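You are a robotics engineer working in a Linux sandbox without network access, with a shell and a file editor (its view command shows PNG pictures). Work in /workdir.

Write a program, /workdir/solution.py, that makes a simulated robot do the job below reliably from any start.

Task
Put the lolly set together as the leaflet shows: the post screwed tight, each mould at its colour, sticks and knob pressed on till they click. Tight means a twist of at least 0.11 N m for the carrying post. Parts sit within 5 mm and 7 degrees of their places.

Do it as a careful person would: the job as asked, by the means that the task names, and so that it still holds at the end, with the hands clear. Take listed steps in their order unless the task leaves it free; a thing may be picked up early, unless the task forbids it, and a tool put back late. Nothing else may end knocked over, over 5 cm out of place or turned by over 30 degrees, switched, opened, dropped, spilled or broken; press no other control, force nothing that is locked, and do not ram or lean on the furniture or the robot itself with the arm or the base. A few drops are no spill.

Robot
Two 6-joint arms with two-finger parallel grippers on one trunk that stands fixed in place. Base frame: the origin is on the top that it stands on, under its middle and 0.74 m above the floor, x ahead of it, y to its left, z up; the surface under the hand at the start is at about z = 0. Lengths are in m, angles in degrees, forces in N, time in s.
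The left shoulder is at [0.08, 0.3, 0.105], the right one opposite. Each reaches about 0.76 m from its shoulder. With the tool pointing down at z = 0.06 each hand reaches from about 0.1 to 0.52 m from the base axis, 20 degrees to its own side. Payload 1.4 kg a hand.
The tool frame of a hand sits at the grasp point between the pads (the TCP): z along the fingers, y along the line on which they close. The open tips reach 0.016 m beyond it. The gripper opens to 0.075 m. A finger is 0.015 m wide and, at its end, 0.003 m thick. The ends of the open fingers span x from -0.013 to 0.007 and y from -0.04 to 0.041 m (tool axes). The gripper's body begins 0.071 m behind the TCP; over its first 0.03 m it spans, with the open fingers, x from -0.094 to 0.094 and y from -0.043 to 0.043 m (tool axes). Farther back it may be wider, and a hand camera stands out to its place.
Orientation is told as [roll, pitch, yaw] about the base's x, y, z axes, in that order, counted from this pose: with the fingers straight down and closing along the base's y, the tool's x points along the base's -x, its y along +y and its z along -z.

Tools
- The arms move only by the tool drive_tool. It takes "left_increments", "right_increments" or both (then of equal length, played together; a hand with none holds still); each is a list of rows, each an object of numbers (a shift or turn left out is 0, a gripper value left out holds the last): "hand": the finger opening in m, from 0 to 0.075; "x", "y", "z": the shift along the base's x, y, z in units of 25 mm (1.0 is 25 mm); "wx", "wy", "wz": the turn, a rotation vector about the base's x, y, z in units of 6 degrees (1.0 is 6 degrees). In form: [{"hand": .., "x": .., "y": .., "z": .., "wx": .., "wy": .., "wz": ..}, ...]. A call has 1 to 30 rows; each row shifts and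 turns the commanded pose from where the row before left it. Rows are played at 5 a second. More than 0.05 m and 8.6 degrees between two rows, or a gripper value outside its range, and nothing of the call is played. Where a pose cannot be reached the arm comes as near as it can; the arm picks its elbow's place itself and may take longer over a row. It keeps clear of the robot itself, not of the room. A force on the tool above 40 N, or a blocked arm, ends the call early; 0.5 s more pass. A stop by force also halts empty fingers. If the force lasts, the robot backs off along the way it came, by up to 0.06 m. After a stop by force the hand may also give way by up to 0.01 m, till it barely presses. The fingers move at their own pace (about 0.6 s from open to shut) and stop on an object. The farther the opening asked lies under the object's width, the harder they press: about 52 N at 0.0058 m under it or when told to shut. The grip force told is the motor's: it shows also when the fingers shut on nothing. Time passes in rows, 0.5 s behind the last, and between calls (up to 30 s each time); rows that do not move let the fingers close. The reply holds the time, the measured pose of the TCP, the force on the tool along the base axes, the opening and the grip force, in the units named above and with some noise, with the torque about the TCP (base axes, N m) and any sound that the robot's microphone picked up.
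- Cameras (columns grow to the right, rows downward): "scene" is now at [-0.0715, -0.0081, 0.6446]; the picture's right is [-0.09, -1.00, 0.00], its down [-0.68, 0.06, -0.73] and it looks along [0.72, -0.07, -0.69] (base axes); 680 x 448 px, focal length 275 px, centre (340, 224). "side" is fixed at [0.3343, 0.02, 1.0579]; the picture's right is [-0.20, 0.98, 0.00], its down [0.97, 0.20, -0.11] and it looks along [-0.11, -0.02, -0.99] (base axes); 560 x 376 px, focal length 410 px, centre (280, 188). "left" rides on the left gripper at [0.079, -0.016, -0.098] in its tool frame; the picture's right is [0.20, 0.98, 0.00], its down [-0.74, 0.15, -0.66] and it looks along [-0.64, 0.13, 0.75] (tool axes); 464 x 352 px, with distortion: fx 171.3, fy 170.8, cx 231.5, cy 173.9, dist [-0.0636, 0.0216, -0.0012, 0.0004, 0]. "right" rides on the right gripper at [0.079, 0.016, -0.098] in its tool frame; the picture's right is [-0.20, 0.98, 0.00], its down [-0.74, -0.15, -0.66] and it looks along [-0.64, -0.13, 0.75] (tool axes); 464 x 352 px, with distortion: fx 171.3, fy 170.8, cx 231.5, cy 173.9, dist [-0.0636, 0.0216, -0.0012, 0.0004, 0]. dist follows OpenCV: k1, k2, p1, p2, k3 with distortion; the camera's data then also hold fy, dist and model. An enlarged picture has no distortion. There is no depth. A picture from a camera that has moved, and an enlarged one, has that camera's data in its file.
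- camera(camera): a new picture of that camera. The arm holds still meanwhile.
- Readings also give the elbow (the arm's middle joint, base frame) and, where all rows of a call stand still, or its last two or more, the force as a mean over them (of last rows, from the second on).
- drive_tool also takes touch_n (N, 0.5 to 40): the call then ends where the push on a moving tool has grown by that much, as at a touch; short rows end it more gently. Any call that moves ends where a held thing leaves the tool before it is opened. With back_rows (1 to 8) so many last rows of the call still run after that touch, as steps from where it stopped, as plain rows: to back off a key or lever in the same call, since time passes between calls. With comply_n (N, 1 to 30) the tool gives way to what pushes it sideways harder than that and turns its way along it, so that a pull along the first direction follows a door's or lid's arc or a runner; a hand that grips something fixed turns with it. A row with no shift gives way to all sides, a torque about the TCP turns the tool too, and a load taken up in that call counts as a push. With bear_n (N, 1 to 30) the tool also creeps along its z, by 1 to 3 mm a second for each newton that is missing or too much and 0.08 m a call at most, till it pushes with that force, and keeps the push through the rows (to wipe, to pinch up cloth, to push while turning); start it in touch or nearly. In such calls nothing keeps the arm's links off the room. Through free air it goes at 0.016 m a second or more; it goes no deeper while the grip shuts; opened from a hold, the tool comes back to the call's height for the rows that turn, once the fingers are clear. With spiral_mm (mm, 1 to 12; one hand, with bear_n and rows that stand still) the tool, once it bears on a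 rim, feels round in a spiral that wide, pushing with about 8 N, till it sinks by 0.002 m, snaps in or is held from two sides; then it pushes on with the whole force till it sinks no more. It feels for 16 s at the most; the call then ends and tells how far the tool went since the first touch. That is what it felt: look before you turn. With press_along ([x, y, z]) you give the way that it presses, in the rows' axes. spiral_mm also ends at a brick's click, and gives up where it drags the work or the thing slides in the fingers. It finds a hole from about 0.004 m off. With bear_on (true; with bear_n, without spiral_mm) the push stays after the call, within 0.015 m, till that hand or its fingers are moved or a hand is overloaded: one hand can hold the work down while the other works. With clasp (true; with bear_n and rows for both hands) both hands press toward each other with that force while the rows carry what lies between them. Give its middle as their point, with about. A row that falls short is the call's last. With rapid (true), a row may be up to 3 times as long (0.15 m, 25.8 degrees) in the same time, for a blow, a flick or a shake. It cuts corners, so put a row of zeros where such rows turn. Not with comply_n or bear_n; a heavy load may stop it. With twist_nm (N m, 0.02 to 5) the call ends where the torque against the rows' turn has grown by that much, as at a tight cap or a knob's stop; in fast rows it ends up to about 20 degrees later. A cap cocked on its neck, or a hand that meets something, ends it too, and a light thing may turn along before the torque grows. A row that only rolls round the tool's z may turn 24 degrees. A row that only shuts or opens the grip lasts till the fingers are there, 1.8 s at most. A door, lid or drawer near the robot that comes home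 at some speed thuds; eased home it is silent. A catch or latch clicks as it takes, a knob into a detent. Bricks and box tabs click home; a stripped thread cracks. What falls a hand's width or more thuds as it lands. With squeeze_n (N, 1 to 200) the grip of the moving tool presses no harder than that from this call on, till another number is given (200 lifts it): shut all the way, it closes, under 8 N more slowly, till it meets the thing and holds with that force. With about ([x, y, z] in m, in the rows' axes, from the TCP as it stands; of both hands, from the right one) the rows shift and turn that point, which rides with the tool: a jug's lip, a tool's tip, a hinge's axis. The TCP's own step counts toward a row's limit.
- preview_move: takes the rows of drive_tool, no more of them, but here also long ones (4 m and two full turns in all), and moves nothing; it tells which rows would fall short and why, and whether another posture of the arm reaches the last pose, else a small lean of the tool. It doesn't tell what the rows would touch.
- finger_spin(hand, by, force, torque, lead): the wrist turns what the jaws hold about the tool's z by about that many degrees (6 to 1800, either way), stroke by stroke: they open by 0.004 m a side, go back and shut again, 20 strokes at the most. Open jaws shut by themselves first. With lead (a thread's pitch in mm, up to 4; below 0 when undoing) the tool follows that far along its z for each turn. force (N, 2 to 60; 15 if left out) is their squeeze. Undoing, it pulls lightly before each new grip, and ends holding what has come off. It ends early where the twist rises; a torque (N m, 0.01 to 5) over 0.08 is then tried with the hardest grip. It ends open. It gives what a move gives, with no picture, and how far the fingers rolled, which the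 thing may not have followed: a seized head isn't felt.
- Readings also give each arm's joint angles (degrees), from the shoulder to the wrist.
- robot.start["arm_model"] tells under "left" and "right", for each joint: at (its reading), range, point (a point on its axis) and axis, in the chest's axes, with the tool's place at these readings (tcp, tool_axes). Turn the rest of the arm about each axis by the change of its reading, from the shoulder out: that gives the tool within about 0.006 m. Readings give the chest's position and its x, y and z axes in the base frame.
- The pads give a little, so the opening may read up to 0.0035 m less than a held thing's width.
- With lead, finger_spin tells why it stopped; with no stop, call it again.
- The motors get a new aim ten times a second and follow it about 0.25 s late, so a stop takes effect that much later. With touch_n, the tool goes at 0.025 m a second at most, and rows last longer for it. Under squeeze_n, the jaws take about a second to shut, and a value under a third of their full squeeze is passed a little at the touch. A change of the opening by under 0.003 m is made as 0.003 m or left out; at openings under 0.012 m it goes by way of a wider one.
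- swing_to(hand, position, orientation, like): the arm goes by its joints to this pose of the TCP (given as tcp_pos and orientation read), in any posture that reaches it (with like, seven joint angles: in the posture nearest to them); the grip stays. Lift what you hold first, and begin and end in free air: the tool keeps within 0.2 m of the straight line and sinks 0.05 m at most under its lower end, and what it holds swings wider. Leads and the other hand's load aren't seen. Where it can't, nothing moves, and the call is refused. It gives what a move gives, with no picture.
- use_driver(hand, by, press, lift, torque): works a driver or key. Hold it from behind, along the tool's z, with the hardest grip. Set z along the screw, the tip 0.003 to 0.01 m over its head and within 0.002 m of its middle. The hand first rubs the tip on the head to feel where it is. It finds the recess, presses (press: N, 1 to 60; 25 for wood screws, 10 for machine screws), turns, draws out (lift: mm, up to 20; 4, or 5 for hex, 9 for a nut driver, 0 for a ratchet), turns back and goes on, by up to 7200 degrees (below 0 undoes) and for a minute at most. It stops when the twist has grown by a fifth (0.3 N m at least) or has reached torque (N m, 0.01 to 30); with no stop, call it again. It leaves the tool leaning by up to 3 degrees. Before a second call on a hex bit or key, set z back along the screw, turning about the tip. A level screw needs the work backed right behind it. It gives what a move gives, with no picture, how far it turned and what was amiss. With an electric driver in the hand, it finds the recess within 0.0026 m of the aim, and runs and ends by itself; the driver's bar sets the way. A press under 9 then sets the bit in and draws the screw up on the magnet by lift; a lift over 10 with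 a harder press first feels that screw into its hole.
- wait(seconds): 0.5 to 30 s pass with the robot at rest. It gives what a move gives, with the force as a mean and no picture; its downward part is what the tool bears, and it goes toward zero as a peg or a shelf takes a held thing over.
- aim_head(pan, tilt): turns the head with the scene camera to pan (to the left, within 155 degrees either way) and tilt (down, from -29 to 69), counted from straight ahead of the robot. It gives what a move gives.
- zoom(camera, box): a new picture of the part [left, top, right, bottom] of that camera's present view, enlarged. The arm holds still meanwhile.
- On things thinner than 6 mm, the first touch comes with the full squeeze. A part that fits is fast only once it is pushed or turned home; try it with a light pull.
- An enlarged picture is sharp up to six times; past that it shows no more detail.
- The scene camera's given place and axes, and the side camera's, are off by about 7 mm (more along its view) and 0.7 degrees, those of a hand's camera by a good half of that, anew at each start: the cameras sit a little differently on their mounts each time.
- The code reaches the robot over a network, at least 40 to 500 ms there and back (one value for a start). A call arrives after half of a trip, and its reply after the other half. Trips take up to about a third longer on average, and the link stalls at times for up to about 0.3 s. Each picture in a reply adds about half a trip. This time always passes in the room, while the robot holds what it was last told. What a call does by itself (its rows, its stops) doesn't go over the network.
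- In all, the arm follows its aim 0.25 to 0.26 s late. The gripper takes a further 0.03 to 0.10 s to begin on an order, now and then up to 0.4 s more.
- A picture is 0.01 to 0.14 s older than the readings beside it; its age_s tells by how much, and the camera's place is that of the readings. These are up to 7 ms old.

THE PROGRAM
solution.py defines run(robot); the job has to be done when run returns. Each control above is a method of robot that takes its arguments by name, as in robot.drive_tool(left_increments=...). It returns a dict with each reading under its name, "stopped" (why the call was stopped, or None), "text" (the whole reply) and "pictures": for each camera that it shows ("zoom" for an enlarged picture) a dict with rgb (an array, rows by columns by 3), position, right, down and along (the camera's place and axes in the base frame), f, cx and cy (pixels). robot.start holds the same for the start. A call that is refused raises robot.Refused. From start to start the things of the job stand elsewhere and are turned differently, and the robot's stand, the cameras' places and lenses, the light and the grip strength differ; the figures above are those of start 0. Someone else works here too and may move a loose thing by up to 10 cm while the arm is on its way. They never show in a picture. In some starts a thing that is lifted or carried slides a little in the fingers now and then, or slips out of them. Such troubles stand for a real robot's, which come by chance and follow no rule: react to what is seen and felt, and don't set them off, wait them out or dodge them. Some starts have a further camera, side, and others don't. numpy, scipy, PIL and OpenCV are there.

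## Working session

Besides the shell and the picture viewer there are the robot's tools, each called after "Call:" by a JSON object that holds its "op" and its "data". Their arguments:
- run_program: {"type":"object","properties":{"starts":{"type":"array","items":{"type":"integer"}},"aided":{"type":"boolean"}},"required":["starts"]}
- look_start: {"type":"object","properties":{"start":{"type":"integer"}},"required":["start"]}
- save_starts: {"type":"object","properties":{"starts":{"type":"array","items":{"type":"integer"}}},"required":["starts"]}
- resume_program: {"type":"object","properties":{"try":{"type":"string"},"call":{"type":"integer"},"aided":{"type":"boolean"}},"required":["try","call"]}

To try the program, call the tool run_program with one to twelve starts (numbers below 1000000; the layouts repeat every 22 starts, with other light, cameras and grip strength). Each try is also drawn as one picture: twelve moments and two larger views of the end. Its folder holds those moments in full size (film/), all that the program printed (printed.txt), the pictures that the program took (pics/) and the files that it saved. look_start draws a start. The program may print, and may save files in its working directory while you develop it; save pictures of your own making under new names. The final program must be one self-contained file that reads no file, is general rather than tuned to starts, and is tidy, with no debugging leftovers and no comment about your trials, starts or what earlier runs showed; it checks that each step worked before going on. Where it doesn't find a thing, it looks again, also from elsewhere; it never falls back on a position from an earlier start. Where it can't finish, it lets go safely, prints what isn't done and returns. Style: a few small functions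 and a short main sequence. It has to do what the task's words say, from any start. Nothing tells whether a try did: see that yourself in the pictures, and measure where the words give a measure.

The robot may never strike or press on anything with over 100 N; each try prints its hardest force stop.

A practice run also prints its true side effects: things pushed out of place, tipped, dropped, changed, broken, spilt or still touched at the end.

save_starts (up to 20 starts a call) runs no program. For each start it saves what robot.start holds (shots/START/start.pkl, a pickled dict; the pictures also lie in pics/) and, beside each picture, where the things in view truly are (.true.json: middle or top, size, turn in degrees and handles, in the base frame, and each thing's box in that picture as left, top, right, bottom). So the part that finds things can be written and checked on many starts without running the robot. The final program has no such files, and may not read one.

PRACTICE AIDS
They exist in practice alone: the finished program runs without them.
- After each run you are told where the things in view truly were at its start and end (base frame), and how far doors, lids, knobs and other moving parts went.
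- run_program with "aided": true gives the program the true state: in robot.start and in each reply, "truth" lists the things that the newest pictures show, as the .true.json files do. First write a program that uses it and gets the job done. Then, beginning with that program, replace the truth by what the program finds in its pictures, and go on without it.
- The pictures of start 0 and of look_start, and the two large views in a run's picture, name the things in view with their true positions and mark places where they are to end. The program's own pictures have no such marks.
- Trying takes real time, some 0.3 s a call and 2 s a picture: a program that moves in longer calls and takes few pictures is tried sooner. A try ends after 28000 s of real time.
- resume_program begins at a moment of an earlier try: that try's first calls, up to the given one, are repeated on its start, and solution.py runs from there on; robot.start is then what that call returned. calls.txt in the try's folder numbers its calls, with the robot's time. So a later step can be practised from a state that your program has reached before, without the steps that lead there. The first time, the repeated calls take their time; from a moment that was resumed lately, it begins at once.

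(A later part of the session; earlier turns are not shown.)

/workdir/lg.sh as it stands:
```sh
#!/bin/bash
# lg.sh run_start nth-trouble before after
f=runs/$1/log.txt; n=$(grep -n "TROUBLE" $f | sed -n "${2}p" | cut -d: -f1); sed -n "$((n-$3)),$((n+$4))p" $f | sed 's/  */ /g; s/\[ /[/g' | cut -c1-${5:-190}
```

Call:
{"op": "run_program", "data": {"starts": [251,252,256,257,258,259,260,261,262,263,267,277]}}

```text
start 251: the program ran to its end; ended at 2156 s after 976 calls; force stops 0; side effects: none; picture: runs/035_start251/film.png
truly, at the start (base frame, m): lolly stand middle [0.33, -0.001, 0.023], turned 1.0 degrees; red lolly mould middle [0.389, 0.229, 0.049], turned -92.0 degrees; orange lolly mould middle [0.307, 0.157, 0.049], turned -92.0 degrees; yellow lolly mould middle [0.391, 0.303, 0.049], turned -92.0 degrees; green lolly mould middle [0.309, 0.231, 0.049], turned -92.0 degrees; blue lolly mould middle [0.387, 0.155, 0.049], turned -92.0 degrees; purple lolly mould middle [0.311, 0.305, 0.049], turned -92.0 degrees; carrying post middle [0.442, -0.307, 0.072], turned -94.0 degrees; ball knob middle [0.448, -0.217, 0.056], turned -94.0 degrees; red lolly stick middle [0.277, -0.324, 0.056], turned -94.0 degrees; orange lolly stick middle [0.357, -0.33, 0.056], turned -94.0 degrees; yellow lolly stick middle [0.288, -0.177, 0.056], turned -94.0 degrees; green lolly stick middle [0.362, -0.256, 0.056], turned -94.0 degrees; blue lolly stick middle [0.282, -0.25, 0.056], turned -94.0 degrees; purple lolly stick middle [0.368, -0.182, 0.056], turned -94.0 degrees; tall drainer middle [0.367, -0.257, 0.032], turned -94.0 degrees
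truly, at the end (base frame, m): lolly stand middle [0.227, 0.033, 0.023], turned -23.0 degrees; red lolly mould middle [0.177, 0.099, 0.05], turned 156.0 degrees; orange lolly mould middle [0.243, 0.07, 0.05], turned 156.0 degrees; yellow lolly mould middle [0.309, 0.041, 0.05], turned 157.0 degrees; green lolly mould middle [0.145, 0.024, 0.05], turned 157.0 degrees; blue lolly mould middle [0.21, -0.004, 0.05], turned -24.0 degrees; purple lolly mould middle [0.277, -0.033, 0.05], turned -23.0 degrees; carrying post middle [0.227, 0.033, 0.102], turned -109.0 degrees; ball knob middle [0.227, 0.033, 0.182], turned -22.0 degrees; red lolly stick middle [0.177, 0.099, 0.086], turned 157.0 degrees; orange lolly stick middle [0.243, 0.07, 0.086], turned 156.0 degrees; yellow lolly stick middle [0.308, 0.041, 0.086], turned 157.0 degrees; green lolly stick middle [0.146, 0.024, 0.086], turned -23.0 degrees; blue lolly stick middle [0.211, -0.004, 0.086], turned -22.0 degrees; purple lolly stick middle [0.278, -0.033, 0.086], turned -23.0 degrees; coffee beans jar middle [0.4, -0.54, 0.22], turned 90.0 degrees
Looking again, because the orange stick has not stayed in its seat
The lolly set is put together.

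start 252: the program ran to its end; ended at 2149 s after 964 calls; force stops 0; side effects: none; picture: runs/035_start252/film.png
truly, at the start (base frame, m): lolly stand middle [0.391, 0.044, 0.023], turned 180.0 degrees; red lolly mould middle [0.398, 0.26, 0.049], turned -84.0 degrees; orange lolly mould middle [0.325, 0.178, 0.049], turned -84.0 degrees; yellow lolly mould middle [0.39, 0.333, 0.049], turned -84.0 degrees; green lolly mould middle [0.318, 0.252, 0.049], turned -84.0 degrees; blue lolly mould middle [0.405, 0.186, 0.049], turned -84.0 degrees; purple lolly mould middle [0.311, 0.325, 0.049], turned -84.0 degrees; carrying post middle [0.434, -0.341, 0.072], turned -95.0 degrees; ball knob middle [0.443, -0.253, 0.056], turned -95.0 degrees; red lolly stick middle [0.269, -0.356, 0.056], turned -95.0 degrees; orange lolly stick middle [0.349, -0.364, 0.056], turned -95.0 degrees; yellow lolly stick middle [0.283, -0.209, 0.056], turned -95.0 degrees; green lolly stick middle [0.356, -0.29, 0.056], turned -95.0 degrees; blue lolly stick middle [0.276, -0.283, 0.056], turned -95.0 degrees; purple lolly stick middle [0.363, -0.216, 0.056], turned -95.0 degrees; tall drainer middle [0.361, -0.29, 0.032], turned -95.0 degrees
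truly, at the end (base frame, m): lolly stand middle [0.33, -0.026, 0.023], turned -45.0 degrees; red lolly mould middle [0.308, 0.055, 0.05], turned 135.0 degrees; orange lolly mould middle [0.358, 0.004, 0.05], turned 135.0 degrees; yellow lolly mould middle [0.409, -0.048, 0.05], turned 135.0 degrees; green lolly mould middle [0.251, -0.004, 0.05], turned -45.0 degrees; blue lolly mould middle [0.303, -0.054, 0.05], turned -45.0 degrees; purple lolly mould middle [0.352, -0.105, 0.05], turned -45.0 degrees; carrying post middle [0.33, -0.026, 0.102], turned 95.0 degrees; ball knob middle [0.33, -0.026, 0.182], turned 151.0 degrees; red lolly stick middle [0.307, 0.055, 0.086], turned 136.0 degrees; orange lolly stick middle [0.358, 0.004, 0.086], turned 135.0 degrees; yellow lolly stick middle [0.409, -0.047, 0.086], turned 135.0 degrees; green lolly stick middle [0.251, -0.004, 0.086], turned -46.0 degrees; blue lolly stick middle [0.302, -0.053, 0.086], turned -45.0 degrees; purple lolly stick middle [0.353, -0.105, 0.086], turned -44.0 degrees; coffee beans jar middle [0.4, -0.54, 0.22], turned 90.0 degrees
The lolly set is put together.

start 256: the program ran to its end; ended at 2317 s after 1014 calls; force stops 0; side effects: none; picture: runs/035_start256/film.png
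truly, at the start (base frame, m): lolly stand middle [0.335, 0.013, 0.023], turned -100.0 degrees; red lolly mould middle [0.399, 0.267, 0.049], turned -94.0 degrees; orange lolly mould middle [0.314, 0.199, 0.049], turned -94.0 degrees; yellow lolly mould middle [0.405, 0.34, 0.049], turned -94.0 degrees; green lolly mould middle [0.319, 0.272, 0.049], turned -94.0 degrees; blue lolly mould middle [0.394, 0.193, 0.049], turned -94.0 degrees; purple lolly mould middle [0.325, 0.346, 0.049], turned -94.0 degrees; carrying post middle [0.448, -0.31, 0.072], turned -90.0 degrees; ball knob middle [0.448, -0.22, 0.056], turned -90.0 degrees; red lolly stick middle [0.285, -0.339, 0.056], turned -90.0 degrees; orange lolly stick middle [0.365, -0.339, 0.056], turned -90.0 degrees; yellow lolly stick middle [0.227, -0.142, 0.02], turned -79.0 degrees; green lolly stick middle [0.365, -0.265, 0.056], turned -90.0 degrees; blue lolly stick middle [0.285, -0.265, 0.056], turned -90.0 degrees; purple lolly stick middle [0.365, -0.191, 0.056], turned -90.0 degrees; tall drainer middle [0.37, -0.265, 0.032], turned -90.0 degrees
truly, at the end (base frame, m): lolly stand middle [0.267, 0.017, 0.023], turned -34.0 degrees; red lolly mould middle [0.23, 0.092, 0.05], turned 146.0 degrees; orange lolly mould middle [0.29, 0.051, 0.05], turned 146.0 degrees; yellow lolly mould middle [0.349, 0.01, 0.05], turned 146.0 degrees; green lolly mould middle [0.186, 0.024, 0.05], turned 146.0 degrees; blue lolly mould middle [0.245, -0.016, 0.05], turned -34.0 degrees; purple lolly mould middle [0.304, -0.056, 0.05], turned 146.0 degrees; carrying post middle [0.267, 0.017, 0.102], turned 63.0 degrees; ball knob middle [0.267, 0.017, 0.182], turned 35.0 degrees; red lolly stick middle [0.23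, 0.092, 0.086], turned 146.0 degrees; orange lolly stick middle [0.289, 0.051, 0.086], turned 147.0 degrees; yellow lolly stick middle [0.349, 0.01, 0.086], turned -34.0 degrees; green lolly stick middle [0.186, 0.024, 0.086], turned -34.0 degrees; blue lolly stick middle [0.246, -0.016, 0.086], turned -35.0 degrees; purple lolly stick middle [0.304, -0.057, 0.086], turned -33.0 degrees; coffee beans jar middle [0.4, -0.54, 0.22], turned 90.0 degrees
The lolly set is put together.

start 257: the program ran to its end; ended at 2217 s after 1004 calls; force stops 0; side effects: none; picture: runs/035_start257/film.png
truly, at the start (base frame, m): lolly stand middle [0.4, -0.011, 0.023], turned -85.0 degrees; red lolly mould middle [0.39, 0.264, 0.049], turned -88.0 degrees; orange lolly mould middle [0.312, 0.188, 0.049], turned -88.0 degrees; yellow lolly mould middle [0.387, 0.338, 0.049], turned -88.0 degrees; green lolly mould middle [0.31, 0.261, 0.049], turned -88.0 degrees; blue lolly mould middle [0.392, 0.19, 0.049], turned -88.0 degrees; purple lolly mould middle [0.307, 0.335, 0.049], turned -88.0 degrees; carrying post middle [0.426, -0.326, 0.072], turned -97.0 degrees; ball knob middle [0.438, -0.237, 0.056], turned -97.0 degrees; red lolly stick middle [0.261, -0.334, 0.056], turned -97.0 degrees; orange lolly stick middle [0.34, -0.344, 0.056], turned -97.0 degrees; yellow lolly stick middle [0.28, -0.187, 0.056], turned -97.0 degrees; green lolly stick middle [0.35, -0.271, 0.056], turned -97.0 degrees; blue lolly stick middle [0.27, -0.26, 0.056], turned -97.0 degrees; purple lolly stick middle [0.359, -0.197, 0.056], turned -97.0 degrees; tall drainer middle [0.355, -0.271, 0.032], turned -97.0 degrees
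truly, at the end (base frame, m): lolly stand middle [0.276, 0.02, 0.023], turned -37.0 degrees; red lolly mould middle [0.242, 0.095, 0.05], turned 143.0 degrees; orange lolly mould middle [0.3, 0.053, 0.05], turned 142.0 degrees; yellow lolly mould middle [0.358, 0.01, 0.05], turned 143.0 degrees; green lolly mould middle [0.195, 0.03, 0.05], turned -37.0 degrees; blue lolly mould middle [0.252, -0.012, 0.05], turned -37.0 degrees; purple lolly mould middle [0.31, -0.056, 0.05], turned -37.0 degrees; carrying post middle [0.276, 0.02, 0.102], turned -35.0 degrees; ball knob middle [0.276, 0.02, 0.182], turned 38.0 degrees; red lolly stick middle [0.241, 0.095, 0.086], turned 145.0 degrees; orange lolly stick middle [0.299, 0.053, 0.086], turned 142.0 degrees; yellow lolly stick middle [0.358, 0.01, 0.086], turned 143.0 degrees; green lolly stick middle [0.195, 0.03, 0.086], turned -37.0 degrees; blue lolly stick middle [0.252, -0.012, 0.086], turned -37.0 degrees; purple lolly stick middle [0.31, -0.056, 0.086], turned -36.0 degrees; coffee beans jar middle [0.4, -0.54, 0.22], turned 90.0 degrees
Looking again, because the left arm was held up: stopped in row 13 (left hand): the held thing left the tool; the commanded pose is now the measured one
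The lolly set is put together.

start 258: the program ran to its end; ended at 2295 s after 997 calls; force stops 0; side effects: none; picture: runs/035_start258/film.png
truly, at the start (base frame, m): lolly stand middle [0.334, -0.007, 0.023], turned -148.0 degrees; red lolly mould middle [0.4, 0.245, 0.049], turned -90.0 degrees; orange lolly mould middle [0.32, 0.171, 0.049], turned -90.0 degrees; yellow lolly mould middle [0.4, 0.319, 0.049], turned -90.0 degrees; green lolly mould middle [0.32, 0.245, 0.049], turned -90.0 degrees; blue lolly mould middle [0.4, 0.171, 0.049], turned -90.0 degrees; purple lolly mould middle [0.32, 0.319, 0.049], turned -90.0 degrees; carrying post middle [0.436, -0.308, 0.072], turned -94.0 degrees; ball knob middle [0.442, -0.218, 0.056], turned -94.0 degrees; red lolly stick middle [0.271, -0.326, 0.056], turned -94.0 degrees; orange lolly stick middle [0.351, -0.331, 0.056], turned -94.0 degrees; yellow lolly stick middle [0.282, -0.178, 0.056], turned -94.0 degrees; green lolly stick middle [0.356, -0.258, 0.056], turned -94.0 degrees; blue lolly stick middle [0.277, -0.252, 0.056], turned -94.0 degrees; purple lolly stick middle [0.362, -0.184, 0.056], turned -94.0 degrees; tall drainer middle [0.361, -0.258, 0.032], turned -94.0 degrees
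truly, at the end (base frame, m): lolly stand middle [0.192, 0.045, 0.023], turned -4.0 degrees; red lolly mould middle [0.123, 0.09, 0.05], turned 176.0 degrees; orange lolly mould middle [0.194, 0.085, 0.05], turned 176.0 degrees; yellow lolly mould middle [0.266, 0.08, 0.05], turned 176.0 degrees; green lolly mould middle [0.117, 0.009, 0.05], turned -4.0 degrees; blue lolly mould middle [0.19, 0.004, 0.05], turned -4.0 degrees; purple lolly mould middle [0.26, -0.001, 0.05], turned -4.0 degrees; carrying post middle [0.192, 0.045, 0.102], turned 91.0 degrees; ball knob middle [0.192, 0.045, 0.182], turned 83.0 degrees; red lolly stick middle [0.122, 0.09, 0.086], turned 176.0 degrees; orange lolly stick middle [0.193, 0.085, 0.086], turned 176.0 degrees; yellow lolly stick middle [0.265, 0.08, 0.086], turned 176.0 degrees; green lolly stick middle [0.116, 0.009, 0.086], turned -4.0 degrees; blue lolly stick middle [0.19, 0.004, 0.086], turned -4.0 degrees; purple lolly stick middle [0.261, -0.001, 0.086], turned -3.0 degrees; coffee beans jar middle [0.4, -0.54, 0.22], turned 90.0 degrees
The lolly set is put together.

start 259: the program ran to its end; ended at 2352 s after 944 calls; force stops 0; side effects: none; picture: runs/035_start259/film.png
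truly, at the start (base frame, m): lolly stand middle [0.325, -0.002, 0.023], turned 141.0 degrees; red lolly mould middle [0.392, 0.25, 0.049], turned -90.0 degrees; orange lolly mould middle [0.312, 0.176, 0.049], turned -90.0 degrees; yellow lolly mould middle [0.393, 0.324, 0.049], turned -90.0 degrees; green lolly mould middle [0.312, 0.25, 0.049], turned -90.0 degrees; blue lolly mould middle [0.391, 0.176, 0.049], turned -90.0 degrees; purple lolly mould middle [0.313, 0.324, 0.049], turned -90.0 degrees; carrying post middle [0.424, -0.339, 0.072], turned -100.0 degrees; ball knob middle [0.439, -0.25, 0.056], turned -100.0 degrees; red lolly stick middle [0.258, -0.34, 0.056], turned -100.0 degrees; orange lolly stick middle [0.337, -0.353, 0.056], turned -100.0 degrees; yellow lolly stick middle [0.283, -0.194, 0.056], turned -100.0 degrees; green lolly stick middle [0.35, -0.28, 0.056], turned -100.0 degrees; blue lolly stick middle [0.271, -0.267, 0.056], turned -100.0 degrees; purple lolly stick middle [0.362, -0.207, 0.056], turned -100.0 degrees; tall drainer middle [0.355, -0.281, 0.032], turned -100.0 degrees
truly, at the end (base frame, m): lolly stand middle [0.229, 0.054, 0.023], turned -24.0 degrees; red lolly mould middle [0.181, 0.12, 0.05], turned 156.0 degrees; orange lolly mould middle [0.246, 0.091, 0.05], turned 156.0 degrees; yellow lolly mould middle [0.312, 0.061, 0.05], turned 155.0 degrees; green lolly mould middle [0.146, 0.047, 0.05], turned 155.0 degrees; blue lolly mould middle [0.213, 0.017, 0.05], turned -24.0 degrees; purple lolly mould middle [0.277, -0.012, 0.05], turned -24.0 degrees; carrying post middle [0.229, 0.054, 0.102], turned 114.0 degrees; ball knob middle [0.229, 0.054, 0.182], turned 153.0 degrees; red lolly stick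 middle [0.181, 0.12, 0.086], turned 155.0 degrees; orange lolly stick middle [0.245, 0.091, 0.086], turned 156.0 degrees; yellow lolly stick middle [0.311, 0.061, 0.086], turned 155.0 degrees; green lolly stick middle [0.147, 0.047, 0.086], turned -25.0 degrees; blue lolly stick middle [0.213, 0.017, 0.086], turned -25.0 degrees; purple lolly stick middle [0.277, -0.012, 0.086], turned -24.0 degrees; coffee beans jar middle [0.4, -0.54, 0.22], turned 90.0 degrees
The lolly set is put together.

start 260: the program ran to its end; ended at 2186 s after 982 calls; force stops 0; side effects: none; picture: runs/035_start260/film.png
truly, at the start (base frame, m): lolly stand middle [0.405, 0.014, 0.023], turned -177.0 degrees; red lolly mould middle [0.4, 0.222, 0.049], turned -91.0 degrees; orange lolly mould middle [0.319, 0.149, 0.049], turned -91.0 degrees; yellow lolly mould middle [0.401, 0.296, 0.049], turned -91.0 degrees; green lolly mould middle [0.32, 0.223, 0.049], turned -91.0 degrees; blue lolly mould middle [0.399, 0.148, 0.049], turned -91.0 degrees; purple lolly mould middle [0.321, 0.297, 0.049], turned -91.0 degrees; carrying post middle [0.432, -0.291, 0.072], turned -96.0 degrees; ball knob middle [0.44, -0.202, 0.056], turned -96.0 degrees; red lolly stick middle [0.265, -0.303, 0.056], turned -96.0 degrees; orange lolly stick middle [0.345, -0.311, 0.056], turned -96.0 degrees; yellow lolly stick middle [0.281, -0.156, 0.056], turned -96.0 degrees; green lolly stick middle [0.353, -0.238, 0.056], turned -96.0 degrees; blue lolly stick middle [0.273, -0.23, 0.056], turned -96.0 degrees; purple lolly stick middle [0.36, -0.164, 0.056], turned -96.0 degrees; tall drainer middle [0.358, -0.238, 0.032], turned -96.0 degrees
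truly, at the end (base frame, m): lolly stand middle [0.217, 0.043, 0.023], turned -27.0 degrees; red lolly mould middle [0.171, 0.112, 0.05], turned 153.0 degrees; orange lolly mould middle [0.236, 0.079, 0.05], turned 153.0 degrees; yellow lolly mould middle [0.3, 0.046, 0.05], turned 153.0 degrees; green lolly mould middle [0.136, 0.04, 0.05], turned -28.0 degrees; blue lolly mould middle [0.199, 0.007, 0.05], turned -27.0 degrees; purple lolly mould middle [0.263, -0.026, 0.05], turned -27.0 degrees; carrying post middle [0.217, 0.043, 0.102], turned 64.0 degrees; ball knob middle [0.217, 0.043, 0.182], turned 139.0 degrees; red lolly stick middle [0.171, 0.112, 0.086], turned 153.0 degrees; orange lolly stick middle [0.235, 0.079, 0.086], turned 153.0 degrees; yellow lolly stick middle [0.3, 0.046, 0.086], turned 153.0 degrees; green lolly stick middle [0.136, 0.04, 0.086], turned -28.0 degrees; blue lolly stick middle [0.2, 0.007, 0.086], turned -26.0 degrees; purple lolly stick middle [0.263, -0.026, 0.086], turned -27.0 degrees; coffee beans jar middle [0.4, -0.54, 0.22], turned 90.0 degrees
Looking again, because the right arm was held up: stopped in row 23 (right hand): the held thing left the tool; the commanded pose is now the measured one
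The lolly set is put together.

start 261: the program ran to its end; ended at 2226 s after 1022 calls; force stops 0; side effects: none; picture: runs/035_start261/film.png
truly, at the start (base frame, m): lolly stand middle [0.379, -0.035, 0.023], turned 175.0 degrees; red lolly mould middle [0.394, 0.268, 0.049], turned -92.0 degrees; orange lolly mould middle [0.311, 0.197, 0.049], turned -92.0 degrees; yellow lolly mould middle [0.397, 0.342, 0.049], turned -92.0 degrees; green lolly mould middle [0.314, 0.271, 0.049], turned -92.0 degrees; blue lolly mould middle [0.391, 0.194, 0.049], turned -92.0 degrees; purple lolly mould middle [0.317, 0.345, 0.049], turned -92.0 degrees; carrying post middle [0.422, -0.343, 0.072], turned -100.0 degrees; ball knob middle [0.438, -0.255, 0.056], turned -100.0 degrees; red lolly stick middle [0.256, -0.343, 0.056], turned -100.0 degrees; orange lolly stick middle [0.335, -0.357, 0.056], turned -100.0 degrees; yellow lolly stick middle [0.282, -0.197, 0.056], turned -100.0 degrees; green lolly stick middle [0.348, -0.284, 0.056], turned -100.0 degrees; blue lolly stick middle [0.269, -0.27, 0.056], turned -100.0 degrees; purple lolly stick middle [0.361, -0.211, 0.056], turned -100.0 degrees; tall drainer middle [0.353, -0.285, 0.032], turned -100.0 degrees
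truly, at the end (base frame, m): lolly stand middle [0.304, 0.003, 0.023], turned -40.0 degrees; red lolly mould middle [0.276, 0.08, 0.05], turned 140.0 degrees; orange lolly mould middle [0.331, 0.034, 0.05], turned 140.0 degrees; yellow lolly mould middle [0.385, -0.012, 0.05], turned 140.0 degrees; green lolly mould middle [0.223, 0.019, 0.05], turned -41.0 degrees; blue lolly mould middle [0.278, -0.028, 0.05], turned -40.0 degrees; purple lolly mould middle [0.332, -0.074, 0.05], turned -40.0 degrees; carrying post middle [0.304, 0.003, 0.102], turned 56.0 degrees; ball knob middle [0.304, 0.003, 0.182], turned 99.0 degrees; red lolly stick middle [0.275, 0.081, 0.086], turned 140.0 degrees; orange lolly stick middle [0.331, 0.034, 0.086], turned 140.0 degrees; yellow lolly stick middle [0.385, -0.012, 0.086], turned 140.0 degrees; green lolly stick middle [0.223, 0.018, 0.086], turned -41.0 degrees; blue lolly stick middle [0.278, -0.028, 0.086], turned -40.0 degrees; purple lolly stick middle [0.332, -0.074, 0.086], turned -39.0 degrees; coffee beans jar middle [0.4, -0.54, 0.22], turned 90.0 degrees
Looking again, because the post is not where it was
The lolly set is put together.

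start 262: the program ran to its end; ended at 2448 s after 939 calls; force stops 0; side effects: none; picture: runs/035_start262/film.png
truly, at the start (base frame, m): lolly stand middle [0.388, 0.0, 0.023], turned 52.0 degrees; red lolly mould middle [0.4, 0.259, 0.049], turned -91.0 degrees; orange lolly mould middle [0.319, 0.187, 0.049], turned -91.0 degrees; yellow lolly mould middle [0.401, 0.333, 0.049], turned -91.0 degrees; green lolly mould middle [0.32, 0.261, 0.049], turned -91.0 degrees; blue lolly mould middle [0.399, 0.185, 0.049], turned -91.0 degrees; purple lolly mould middle [0.321, 0.335, 0.049], turned -91.0 degrees; carrying post middle [0.448, -0.31, 0.072], turned -90.0 degrees; ball knob middle [0.448, -0.22, 0.056], turned -90.0 degrees; red lolly stick middle [0.285, -0.339, 0.056], turned -90.0 degrees; orange lolly stick middle [0.365, -0.339, 0.056], turned -90.0 degrees; yellow lolly stick middle [0.285, -0.191, 0.056], turned -90.0 degrees; green lolly stick middle [0.365, -0.265, 0.056], turned -90.0 degrees; blue lolly stick middle [0.285, -0.265, 0.056], turned -90.0 degrees; purple lolly stick middle [0.365, -0.191, 0.056], turned -90.0 degrees; tall drainer middle [0.37, -0.265, 0.032], turned -90.0 degrees
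truly, at the end (base frame, m): lolly stand middle [0.288, 0.01, 0.023], turned -34.0 degrees; red lolly mould middle [0.25, 0.083, 0.05], turned 146.0 degrees; orange lolly mould middle [0.31, 0.044, 0.05], turned 147.0 degrees; yellow lolly mould middle [0.37, 0.004, 0.05], turned 146.0 degrees; green lolly mould middle [0.206, 0.016, 0.05], turned 146.0 degrees; blue lolly mould middle [0.266, -0.023, 0.05], turned -34.0 degrees; purple lolly mould middle [0.325, -0.064, 0.05], turned 146.0 degrees; carrying post middle [0.288, 0.01, 0.102], turned -164.0 degrees; ball knob middle [0.288, 0.01, 0.182], turned -73.0 degrees; red lolly stick middle [0.25, 0.083, 0.086], turned 146.0 degrees; orange lolly stick middle [0.311, 0.043, 0.087], turned 148.0 degrees; yellow lolly stick middle [0.369, 0.004, 0.086], turned 147.0 degrees; green lolly stick middle [0.206, 0.016, 0.086], turned -35.0 degrees; blue lolly stick middle [0.266, -0.023, 0.086], turned -34.0 degrees; purple lolly stick middle [0.326, -0.064, 0.086], turned -33.0 degrees; coffee beans jar middle [0.4, -0.54, 0.22], turned 90.0 degrees
The lolly set is put together.

start 263: the program ran to its end; ended at 2081 s after 926 calls; force stops 0; side effects: none; picture: runs/035_start263/film.png
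truly, at the start (base frame, m): lolly stand middle [0.313, -0.033, 0.023], turned 88.0 degrees; red lolly mould middle [0.393, 0.229, 0.049], turned -88.0 degrees; orange lolly mould middle [0.316, 0.152, 0.049], turned -88.0 degrees; yellow lolly mould middle [0.391, 0.303, 0.049], turned -88.0 degrees; green lolly mould middle [0.313, 0.226, 0.049], turned -88.0 degrees; blue lolly mould middle [0.396, 0.155, 0.049], turned -88.0 degrees; purple lolly mould middle [0.311, 0.3, 0.049], turned -88.0 degrees; carrying post middle [0.435, -0.348, 0.072], turned -98.0 degrees; ball knob middle [0.447, -0.259, 0.056], turned -98.0 degrees; red lolly stick middle [0.27, -0.354, 0.056], turned -98.0 degrees; orange lolly stick middle [0.349, -0.365, 0.056], turned -98.0 degrees; yellow lolly stick middle [0.29, -0.207, 0.056], turned -98.0 degrees; green lolly stick middle [0.359, -0.292, 0.056], turned -98.0 degrees; blue lolly stick middle [0.28, -0.281, 0.056], turned -98.0 degrees; purple lolly stick middle [0.369, -0.218, 0.056], turned -98.0 degrees; tall drainer middle [0.364, -0.292, 0.032], turned -98.0 degrees
truly, at the end (base frame, m): lolly stand middle [0.222, 0.031, 0.023], turned -25.0 degrees; red lolly mould middle [0.173, 0.098, 0.05], turned 155.0 degrees; orange lolly mould middle [0.238, 0.068, 0.05], turned 155.0 degrees; yellow lolly mould middle [0.304, 0.037, 0.05], turned 155.0 degrees; green lolly mould middle [0.139, 0.025, 0.05], turned -25.0 degrees; blue lolly mould middle [0.205, -0.005, 0.05], turned -25.0 degrees; purple lolly mould middle [0.27, -0.036, 0.05], turned -25.0 degrees; carrying post middle [0.222, 0.031, 0.102], turned 159.0 degrees; ball knob middle [0.222, 0.031, 0.182], turned -123.0 degrees; red lolly stick middle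 [0.172, 0.098, 0.086], turned 155.0 degrees; orange lolly stick middle [0.237, 0.068, 0.086], turned 155.0 degrees; yellow lolly stick middle [0.304, 0.037, 0.086], turned 154.0 degrees; green lolly stick middle [0.14, 0.024, 0.087], turned -25.0 degrees; blue lolly stick middle [0.205, -0.005, 0.086], turned -25.0 degrees; purple lolly stick middle [0.271, -0.036, 0.086], turned -25.0 degrees; coffee beans jar middle [0.4, -0.54, 0.22], turned 90.0 degrees
The lolly set is put together.

start 267: the program ran to its end; ended at 2337 s after 1018 calls; force stops 0; side effects: none; picture: runs/035_start267/film.png
truly, at the start (base frame, m): lolly stand middle [0.366, 0.015, 0.023], turned 177.0 degrees; red lolly mould middle [0.392, 0.265, 0.049], turned -94.0 degrees; orange lolly mould middle [0.308, 0.197, 0.049], turned -94.0 degrees; yellow lolly mould middle [0.397, 0.339, 0.049], turned -94.0 degrees; green lolly mould middle [0.312, 0.27, 0.049], turned -94.0 degrees; blue lolly mould middle [0.387, 0.191, 0.049], turned -94.0 degrees; purple lolly mould middle [0.317, 0.344, 0.049], turned -94.0 degrees; carrying post middle [0.45, -0.304, 0.072], turned -88.0 degrees; ball knob middle [0.447, -0.214, 0.056], turned -88.0 degrees; red lolly stick middle [0.246, -0.398, 0.02], turned -11.0 degrees; orange lolly stick middle [0.368, -0.335, 0.056], turned -88.0 degrees; yellow lolly stick middle [0.283, -0.19, 0.056], turned -88.0 degrees; green lolly stick middle [0.365, -0.261, 0.056], turned -88.0 degrees; blue lolly stick middle [0.285, -0.264, 0.056], turned -88.0 degrees; purple lolly stick middle [0.363, -0.187, 0.056], turned -88.0 degrees; tall drainer middle [0.37, -0.261, 0.032], turned -88.0 degrees
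truly, at the end (base frame, m): lolly stand middle [0.328, 0.0, 0.023], turned -42.0 degrees; red lolly mould middle [0.301, 0.079, 0.05], turned 138.0 degrees; orange lolly mould middle [0.355, 0.03, 0.05], turned 138.0 degrees; yellow lolly mould middle [0.408, -0.018, 0.05], turned 138.0 degrees; green lolly mould middle [0.247, 0.018, 0.05], turned -42.0 degrees; blue lolly mould middle [0.301, -0.03, 0.05], turned -42.0 degrees; purple lolly mould middle [0.355, -0.078, 0.05], turned -42.0 degrees; carrying post middle [0.328, 0.0, 0.102], turned 100.0 degrees; ball knob middle [0.328, 0.0, 0.182], turned 137.0 degrees; red lolly stick middle [0.301, 0.079, 0.086], turned -40.0 degrees; orange lolly stick middle [0.355, 0.031, 0.086], turned 139.0 degrees; yellow lolly stick middle [0.409, -0.018, 0.086], turned 138.0 degrees; green lolly stick middle [0.248, 0.017, 0.086], turned -42.0 degrees; blue lolly stick middle [0.302, -0.03, 0.086], turned -41.0 degrees; purple lolly stick middle [0.355, -0.078, 0.086], turned -41.0 degrees; nutcracker lever middle [0.22, -0.584, 0.369], turned to -0.0 degrees (shut 0.0, open 87.0)
truly, parts that move: nutcracker lever turns from 0 (shut) to 87 (open) degrees: -0 at the start, -0 to -0 on the way, -0 at the end
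The lolly set is put together.

start 277: the program ran to its end; ended at 2335 s after 1029 calls; force stops 0; side effects: none; picture: runs/035_start277/film.png
truly, at the start (base frame, m): lolly stand middle [0.325, -0.046, 0.023], turned -32.0 degrees; red lolly mould middle [0.351, 0.213, 0.049], turned -94.0 degrees; orange lolly mould middle [0.267, 0.144, 0.049], turned -94.0 degrees; yellow lolly mould middle [0.356, 0.286, 0.049], turned -94.0 degrees; green lolly mould middle [0.271, 0.217, 0.049], turned -94.0 degrees; blue lolly mould middle [0.347, 0.139, 0.049], turned -94.0 degrees; purple lolly mould middle [0.276, 0.291, 0.049], turned -94.0 degrees; carrying post middle [0.396, -0.342, 0.072], turned -89.0 degrees; ball knob middle [0.395, -0.252, 0.056], turned -89.0 degrees; red lolly stick middle [0.147, -0.422, 0.02], turned -104.0 degrees; orange lolly stick middle [0.314, -0.372, 0.056], turned -89.0 degrees; yellow lolly stick middle [0.231, -0.226, 0.056], turned -89.0 degrees; green lolly stick middle [0.312, -0.298, 0.056], turned -89.0 degrees; blue lolly stick middle [0.232, -0.3, 0.056], turned -89.0 degrees; purple lolly stick middle [0.311, -0.224, 0.056], turned -89.0 degrees; tall drainer middle [0.317, -0.298, 0.032], turned -89.0 degrees
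truly, at the end (base frame, m): lolly stand middle [0.343, -0.044, 0.023], turned -57.0 degrees; red lolly mould middle [0.336, 0.038, 0.05], turned 123.0 degrees; orange lolly mould middle [0.376, -0.021, 0.05], turned 123.0 degrees; yellow lolly mould middle [0.416, -0.081, 0.05], turned 123.0 degrees; green lolly mould middle [0.269, -0.006, 0.05], turned -57.0 degrees; blue lolly mould middle [0.309, -0.066, 0.05], turned -57.0 degrees; purple lolly mould middle [0.349, -0.126, 0.05], turned 123.0 degrees; carrying post middle [0.343, -0.044, 0.102], turned -52.0 degrees; ball knob middle [0.343, -0.044, 0.182], turned -58.0 degrees; red lolly stick middle [0.336, 0.038, 0.086], turned 124.0 degrees; orange lolly stick middle [0.376, -0.021, 0.086], turned 123.0 degrees; yellow lolly stick middle [0.416, -0.082, 0.086], turned 124.0 degrees; green lolly stick middle [0.269, -0.007, 0.086], turned -57.0 degrees; blue lolly stick middle [0.308, -0.065, 0.086], turned -57.0 degrees; purple lolly stick middle [0.349, -0.126, 0.086], turned -56.0 degrees; coffee beans jar middle [0.35, -0.59, 0.22], turned 90.0 degrees
The lolly set is put together.
```

```bash
cd /workdir; for d in runs/035_start*; do echo "$d troubles $(grep -c TROUBLE $d/log.txt) $(grep END $d/log.txt) $(grep -o "'heard': '[^']*'" $d/log.txt | sort | uniq -c | tr '\n' ' ') $(n=$(grep -n "< screw_tight" $d/log.txt | head -1 | cut -d: -f1); sed -n "$((n-2)),$((n))p" $d/log.txt | grep -o 'M\[[^]]*\]' | tr '\n' ' ')"; done; echo; ./lg.sh 035_start251 1 22 22 170; echo; ./lg.sh 035_start261 1 14 14 170
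```

```text
runs/035_start251 troubles 1 2154.8 #976 END real 3007s       7 'heard': 'snap'  M[0.2  0.11 0.42] M[0.23 0.06 0.42] 
runs/035_start252 troubles 0 2147.7 #964 END real 2946s       7 'heard': 'snap'  M[0.17 0.03 0.45] M[-0.03  0.13  0.4 ] 
runs/035_start256 troubles 0 2316.5 #1014 END real 3149s       7 'heard': 'snap'  M[0.07 0.02 0.35] M[-0.1  -0.01  0.42] 
runs/035_start257 troubles 1 2216.2 #1004 END real 3017s       7 'heard': 'snap'  M[0.   0.05 0.36] M[-0.02 -0.01  0.36] 
runs/035_start258 troubles 0 2293.3 #997 END real 3147s       7 'heard': 'snap'  M[ 0.07 -0.13  0.44] M[-0.02 -0.13  0.5 ] 
runs/035_start259 troubles 0 2349.9 #944 END real 3168s       7 'heard': 'snap'  M[-0.07 -0.12  0.43] M[ 0.09 -0.01  0.49] 
runs/035_start260 troubles 1 2185.0 #982 END real 3020s       7 'heard': 'snap'  M[-0.06  0.04  0.43] M[-0.05  0.12  0.43] 
runs/035_start261 troubles 1 2224.8 #1022 END real 3041s       7 'heard': 'snap'  M[ 0.   -0.01  0.33] M[0.05 0.06 0.34] 
runs/035_start262 troubles 0 2445.6 #939 END real 3348s       7 'heard': 'snap'  M[-0.01 -0.05  0.35] M[ 0.01 -0.15  0.38] 
runs/035_start263 troubles 0 2081.4 #926 END real 2898s       7 'heard': 'snap'  M[-0.1  -0.01  0.45] M[-0.06 -0.01  0.45] 
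runs/035_start267 troubles 0 2335.8 #1018 END real 3210s       7 'heard': 'snap'  M[ 0.   -0.05  0.41] M[-0.01 -0.01  0.32] 
runs/035_start277 troubles 0 2333.8 #1029 END real 3130s       7 'heard': 'snap'  M[-0.1   0.12  0.32] M[0.   0.03 0.47] 

1168.7 #555 fit hand1 orange mould pic 77 share 0.97 n 135/139 moved [1.7 0.9 -0.1 | 0.6 0.3 0.7] vs truth 
1168.7 #555 > LOWER right:orange stick (227.5 -12.2 93.9 y148.5 t0.7) 0.0560 0.0450
1171.3 #556 slid r z190 [0.1 1.2 1.6 | 0.3 -0.2 0.2] F[-0.8 -1. 0.1] M[0.02 -0.03 0.05] dq[-0.05 -0.02 0.2 0.16 0.08 0.16] w22.1 push 0
1173.7 #557 slid r z181 [1.1 0.5 2.1 | 0.4 -0.3 0.0] F[-0.6 -1.2 -1.6] M[0.02 -0.06 0. ] dq[0.15 0.1 0.17 0.17 0.07 0.17] w22.1 push 0
1179.3 #559 > SINK right:orange stick (226.8 -13.8 117.9 y-122.0 t134.5) 0
1182.1 #560 slid r z174 [0.0 -0.1 0.6 | 0.0 0.1 -0.1] F[0.2 -0.1 0.5] M[-0.02 -0.03 0.01] dq[0.04 -0.01 0.16 -0.18 -0. -0.15] w22.1 push 0
1184.9 #561 slid r z168 [-0.4 0.1 0.1 | 0.1 0.0 -0.2] F[0.7 0.5 -0.1] M[-0.01 -0.01 0.02] dq[-0.14 0.07 -0.07 0.07 -0.23 -0.31] w22.1 push 0
1187.7 #562 slid r z161 [-0.4 -0.8 0.7 | 0.1 -0.1 -0.3] F[0.1 0.5 -0.1] M[-0.03 0. -0.03] dq[-0.13 0.32 -0.14 -0.02 -0.34 -0.29] w22.1 push 0
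1190.5 #563 slid r z155 [0.2 -0.5 0.2 | 0.1 0.0 -0.1] F[0.5 0.6 -0.4] M[0.01 0.02 0. ] dq[0.11 0.15 -0.09 0.01 0.04 -0.09] w22.1 push 0
1193.3 #564 slid r z148 [0.5 0.3 4.0 | 0.8 -0.3 -0.1] F[-0.6 -0.8 -0.2] M[0. -0.01 0.01] dq[0.11 0.6 0.04 0.24 0.07 -0.03] w22.1 push 0
1195.7 #565 slid r z145 [0.9 0.7 6.4 | 1.0 -0.5 -0.2] F[-0.6 0.2 4.5] M[-0.12 0.03 -0.03] dq[0.1 0.64 0.45 -0.01 -0.04 -0.07] w22.1 push 0
1195.7 #565 > SINK right:orange stick (226.8 -13.8 117.9 y-122.0 t134.5) 2.5000
1197.9 #566 slid r z144 [-1.1 -1.4 1.9 | 0.3 0.0 -0.1] F[0.1 0.1 3. ] M[0. 0.03 -0.05] dq[-0.03 1.24 0.63 2.12 0.08 -0.26] w22.1 push 2
1200.5 #567 slid r z139 [0.0 -0.5 3.8 | 0.5 -0.0 -0.1] F[-0.9 0.3 4.1] M[-0.04 0.05 -0.02] dq[0.17 1.14 1. 2.05 0.22 -0.17] w22.1 push 2
1202.9 #568 slid r z136 [-0.4 -0.6 6.6 | 0.7 -0.3 -0.1] F[-0.6 -0.9 5.5] M[-0.13 0.02 -0.02] dq[0.02 1.46 1.27 1.74 0.06 -0.16] w22.1 push 2
1202.9 #568 < lower (226.8 -13.8 117.9 y-122.0 t134.5) 55.5s
1202.9 #568 > PRESS_HOME right:orange stick (226.8 -13.8 117.9 y-122.0 t134.5)
1212.2 #570 REPLY drive_tool None {'heard': 'snap'}
1212.2 #570 < press_home True 17.1s
1212.2 #570 > LET_GO right:orange stick
1220.0 #573 slid r z190 [-0.8 -1.4 -2.1 | 0.1 -0.0 -0.3] F[-0.8 1.1 0.5] M[0.02 -0.02 -0.01] dq[-0.11 0.52 -0.87 0.46 -0.26 -0.37] w39.3 push 0
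1222.8 #575 fit hand3 orange stick pic 78 share 0.65 n 128/198 moved [1.7 -0.5 -0.1 | 2.7 -1.7 -0.1] vs truth 
1222.8 #575 TROUBLE in insert the orange stick has not stayed in its seat
1222.8 #575 > GET_BEARINGS 
1222.8 #575 > FREE_HAND left:None
1222.8 #575 > FREE_HAND right:None
1229.2 #577 slid r z264 [0.2 1.0 0.3 | 0.0 -0.1 0.1] F[-2. -1.3 -3.3] M[0.04 -0.03 0. ] dq[-0.05 -0.15 0.15 0.09 0.01 0.1 ] w39.3 push 0
1229.2 #577 route r 1 0.0s [-12. -35. 100. 48. 0. 0.]
1233.8 #579 fit hand2 stand pic 79 share 0.60 n 255/422 moved [-14.9 -14.2 -0.0 | 0.0 -0.0 1.3] vs truth 
1233.8 #580 fit still=False post pic 80 share 0.06 n 8/125 moved [-0.2 -0.6 -0.0 | 0.1 -0.0 0.1] vs truth 
1233.8 #580 fit still=False knob pic 81 share 0.29 n 28/96 moved [0.6 -1.4 0.0 | -0.1 -0.0 -0.0] vs truth 
1233.8 #580 fit still=False yellow mould pic 82 share 0.15 n 5/34 moved [-0.1 -0.8 -0.0 | -0.0 0.0 -0.2] vs truth 
1233.8 #580 fit still=False orange mould pic 83 share 0.15 n 6/40 moved [0.1 0.3 0.0 | -0.0 0.0 0.1] vs truth 
1233.8 #580 fit still=False red mould pic 84 share 0.40 n 56/141 moved [1.1 0.1 0.1 | 0.0 0.0 0.3] vs truth 
1233.8 #580 fit still=True yellow stick pic 85 share 0.47 n 48/103 moved [1.4 -0.1 0.0 | -0.0 0.0 0.2] vs truth 
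1233.8 #580 fit still=True orange stick pic 86 share 0.42 n 45/107 moved [1.0 0.2 0.0 | -0.1 0.1 -0.7] vs truth 
1233.8 #581 fit still=False post pic 87 share 0.20 n 27/132 moved [-0.1 1.4 -0.0 | 0.1 -0.0 0.0] vs truth 
1233.8 #581 fit still=True knob pic 88 share 0.43 n 35/81 moved [-0.3 -0.9 -0.0 | -0.0 -0.0 -0.0] vs truth 
1233.8 #581 fit still=True yellow mould pic 89 share 0.64 n 23/36 moved [-0.0 -2.4 -0.0 | -0.0 0.0 -0.3] vs truth 
1233.8 #581 fit still=False orange mould pic 90 share 0.40 n 17/45 moved [-0.2 -1.6 -0.0 | -0.0 0.0 -0.2] vs truth 
1233.8 #581 fit still=True red mould pic 91 share 0.42 n 59/141 moved [0.7 -1.4 0.1 | -0.0 0.1 -0.6] vs truth 
1233.8 #584 fit locate? 4.0s post pic 92 share 0.59 n 64/109 moved [3.8 0.3 -6.6 | 0.1 -0.4 2.6] vs truth 
1233.8 #587 LOCATE failed orange mould 10 
1233.8 #590 fit locate? 3.6s post pic 94 share 0.56 n 61/109 moved [3.6 0.3 -6.7 | 0.1 0.1 2.7] vs truth 
1233.8 #593 LOCATE failed orange mould 10 

 232.1 #127 fit hand1 stand pic 23 share 1.00 n 315/315 moved [0.1 0.2 0.0 | 0.0 0.0 0.1] vs truth 
 232.1 #127 > LOWER right:post (380.7 -47.3 34.0 y174.5 t0.0) 0.0120 0.0090
 234.5 #128 slid r z192 [-1.3 -0.7 -0.8 | -0.1 0.2 0.0] F[0.4 0.7 -1. ] M[-0.06 -0.01 -0.01] dq[-0.04 0.22 -0.47 0.04 -0.01 -0.01] w24.0 push 0
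 237.8 #129 slid r z161 [-0.4 -0.2 -1.7 | -0.1 0.2 0.1] F[2.9 2.2 1.8] M[-0.05 0.01 -0.01] dq[-0.01 -0.04 -0.29 0.13 0.04 0.1 ] w24.0 push 0
 246.1 #132 > SINK right:post (380.5 -46.9 142.4 y-162.9 t155.8) 0
 248.9 #133 slid r z154 [0.2 0.9 0.9 | 0.0 -0.1 -0.2] F[1.9 0.7 1.7] M[-0.04 0.02 -0.03] dq[-0.1 -0.15 0.39 -0.2 -0.16 -0.31] w24.0 push 0
 251.6 #134 slid r z148 [1.9 2.2 4.1 | 0.2 -0.6 0.1] F[2.7 1.5 0.2] M[0. 0. 0.03] dq[-0.16 -0.26 1.18 -0.37 -0.27 -0. ] w24.0 push 0
 254.0 #135 slid r z145 [1.0 1.4 6.4 | 0.5 -0.7 0.1] F[-1. -1.9 -0.6] M[0.02 -0.02 -0.01] dq[-0.07 0.27 0.89 -0.31 -0.07 0.04] w24.0 push 0
 254.0 #135 > SINK right:post (380.5 -46.9 142.4 y-162.9 t155.8) 2.5000
 256.1 #136 slid r z144 [1.2 1.3 6.6 | 0.5 -0.8 -0.0] F[-0.1 0.1 2.3] M[0.04 0. -0.01] dq[-0.08 1.04 1.42 0.48 -0.33 -0.03] w24.0 push 2
 256.1 #136 < lower (380.5 -46.9 142.4 y-162.9 t155.8) 37.2s
 256.1 #136 > LET_GO right:post
 262.4 #139 slid r z192 [0.2 1.2 4.3 | 0.5 -0.8 -0.1] F[-0.1 0.1 0.1] M[-0.02 -0.02 0.04] dq[-0.16 0.46 0.15 0.3 -0.21 -0.17] w41.0 push 0
 265.1 #141 fit hand3 post pic 24 share 0.22 n 38/169 moved [-2.3 0.8 -0.6 | -2.1 0.8 0.5] vs truth 
 265.1 #141 TROUBLE in let_go the post is not where it was
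 265.1 #141 > GET_BEARINGS 
 265.1 #141 > FREE_HAND left:None
 265.1 #141 > FREE_HAND right:None
 269.6 #143 slid r z220 [0.0 -0.6 0.8 | 0.1 -0.2 0.1] F[-0.8 0.4 -0.1] M[0.02 0.01 -0.02] dq[0.08 0.35 -0.39 0.3 0.08 0.21] w41.0 push 0
 269.6 #143 route r 1 0.0s [-12. -35. 100. 48. 0. 0.]
 273.9 #145 fit hand1 stand pic 25 share 0.99 n 501/508 moved [-0.1 -0.2 0.0 | -0.0 -0.0 -0.1] vs truth 
 273.9 #150 fit locate? 3.0s post pic 26 share 0.59 n 96/163 moved [-29.7 1.9 26.1 | -12.2 -1.7 1.9] vs truth 
 273.9 #150 > LOOK_AROUND post <<run_path>.Fit object at 0x7f0e120e1550
 273.9 #150 route r 1 0.0s [50. 13. 74. 77. 2. -7.]
 282.5 #156 fit locate? 2.7s post pic 27 share 0.75 n 93/124 moved [11.3 6.8 -9.9 | -8.4 13.1 3.5] vs truth 
 282.5 #156 route r 1 0.0s [9. -12. 103. 69. -39. -4.]
 289.2 #162 LOCATE failed post 32 
 289.2 #162 route r 1 0.0s [51. -14. 113. 33. 23. 76.]
 297.6 #168 LOCATE failed post 32 
```

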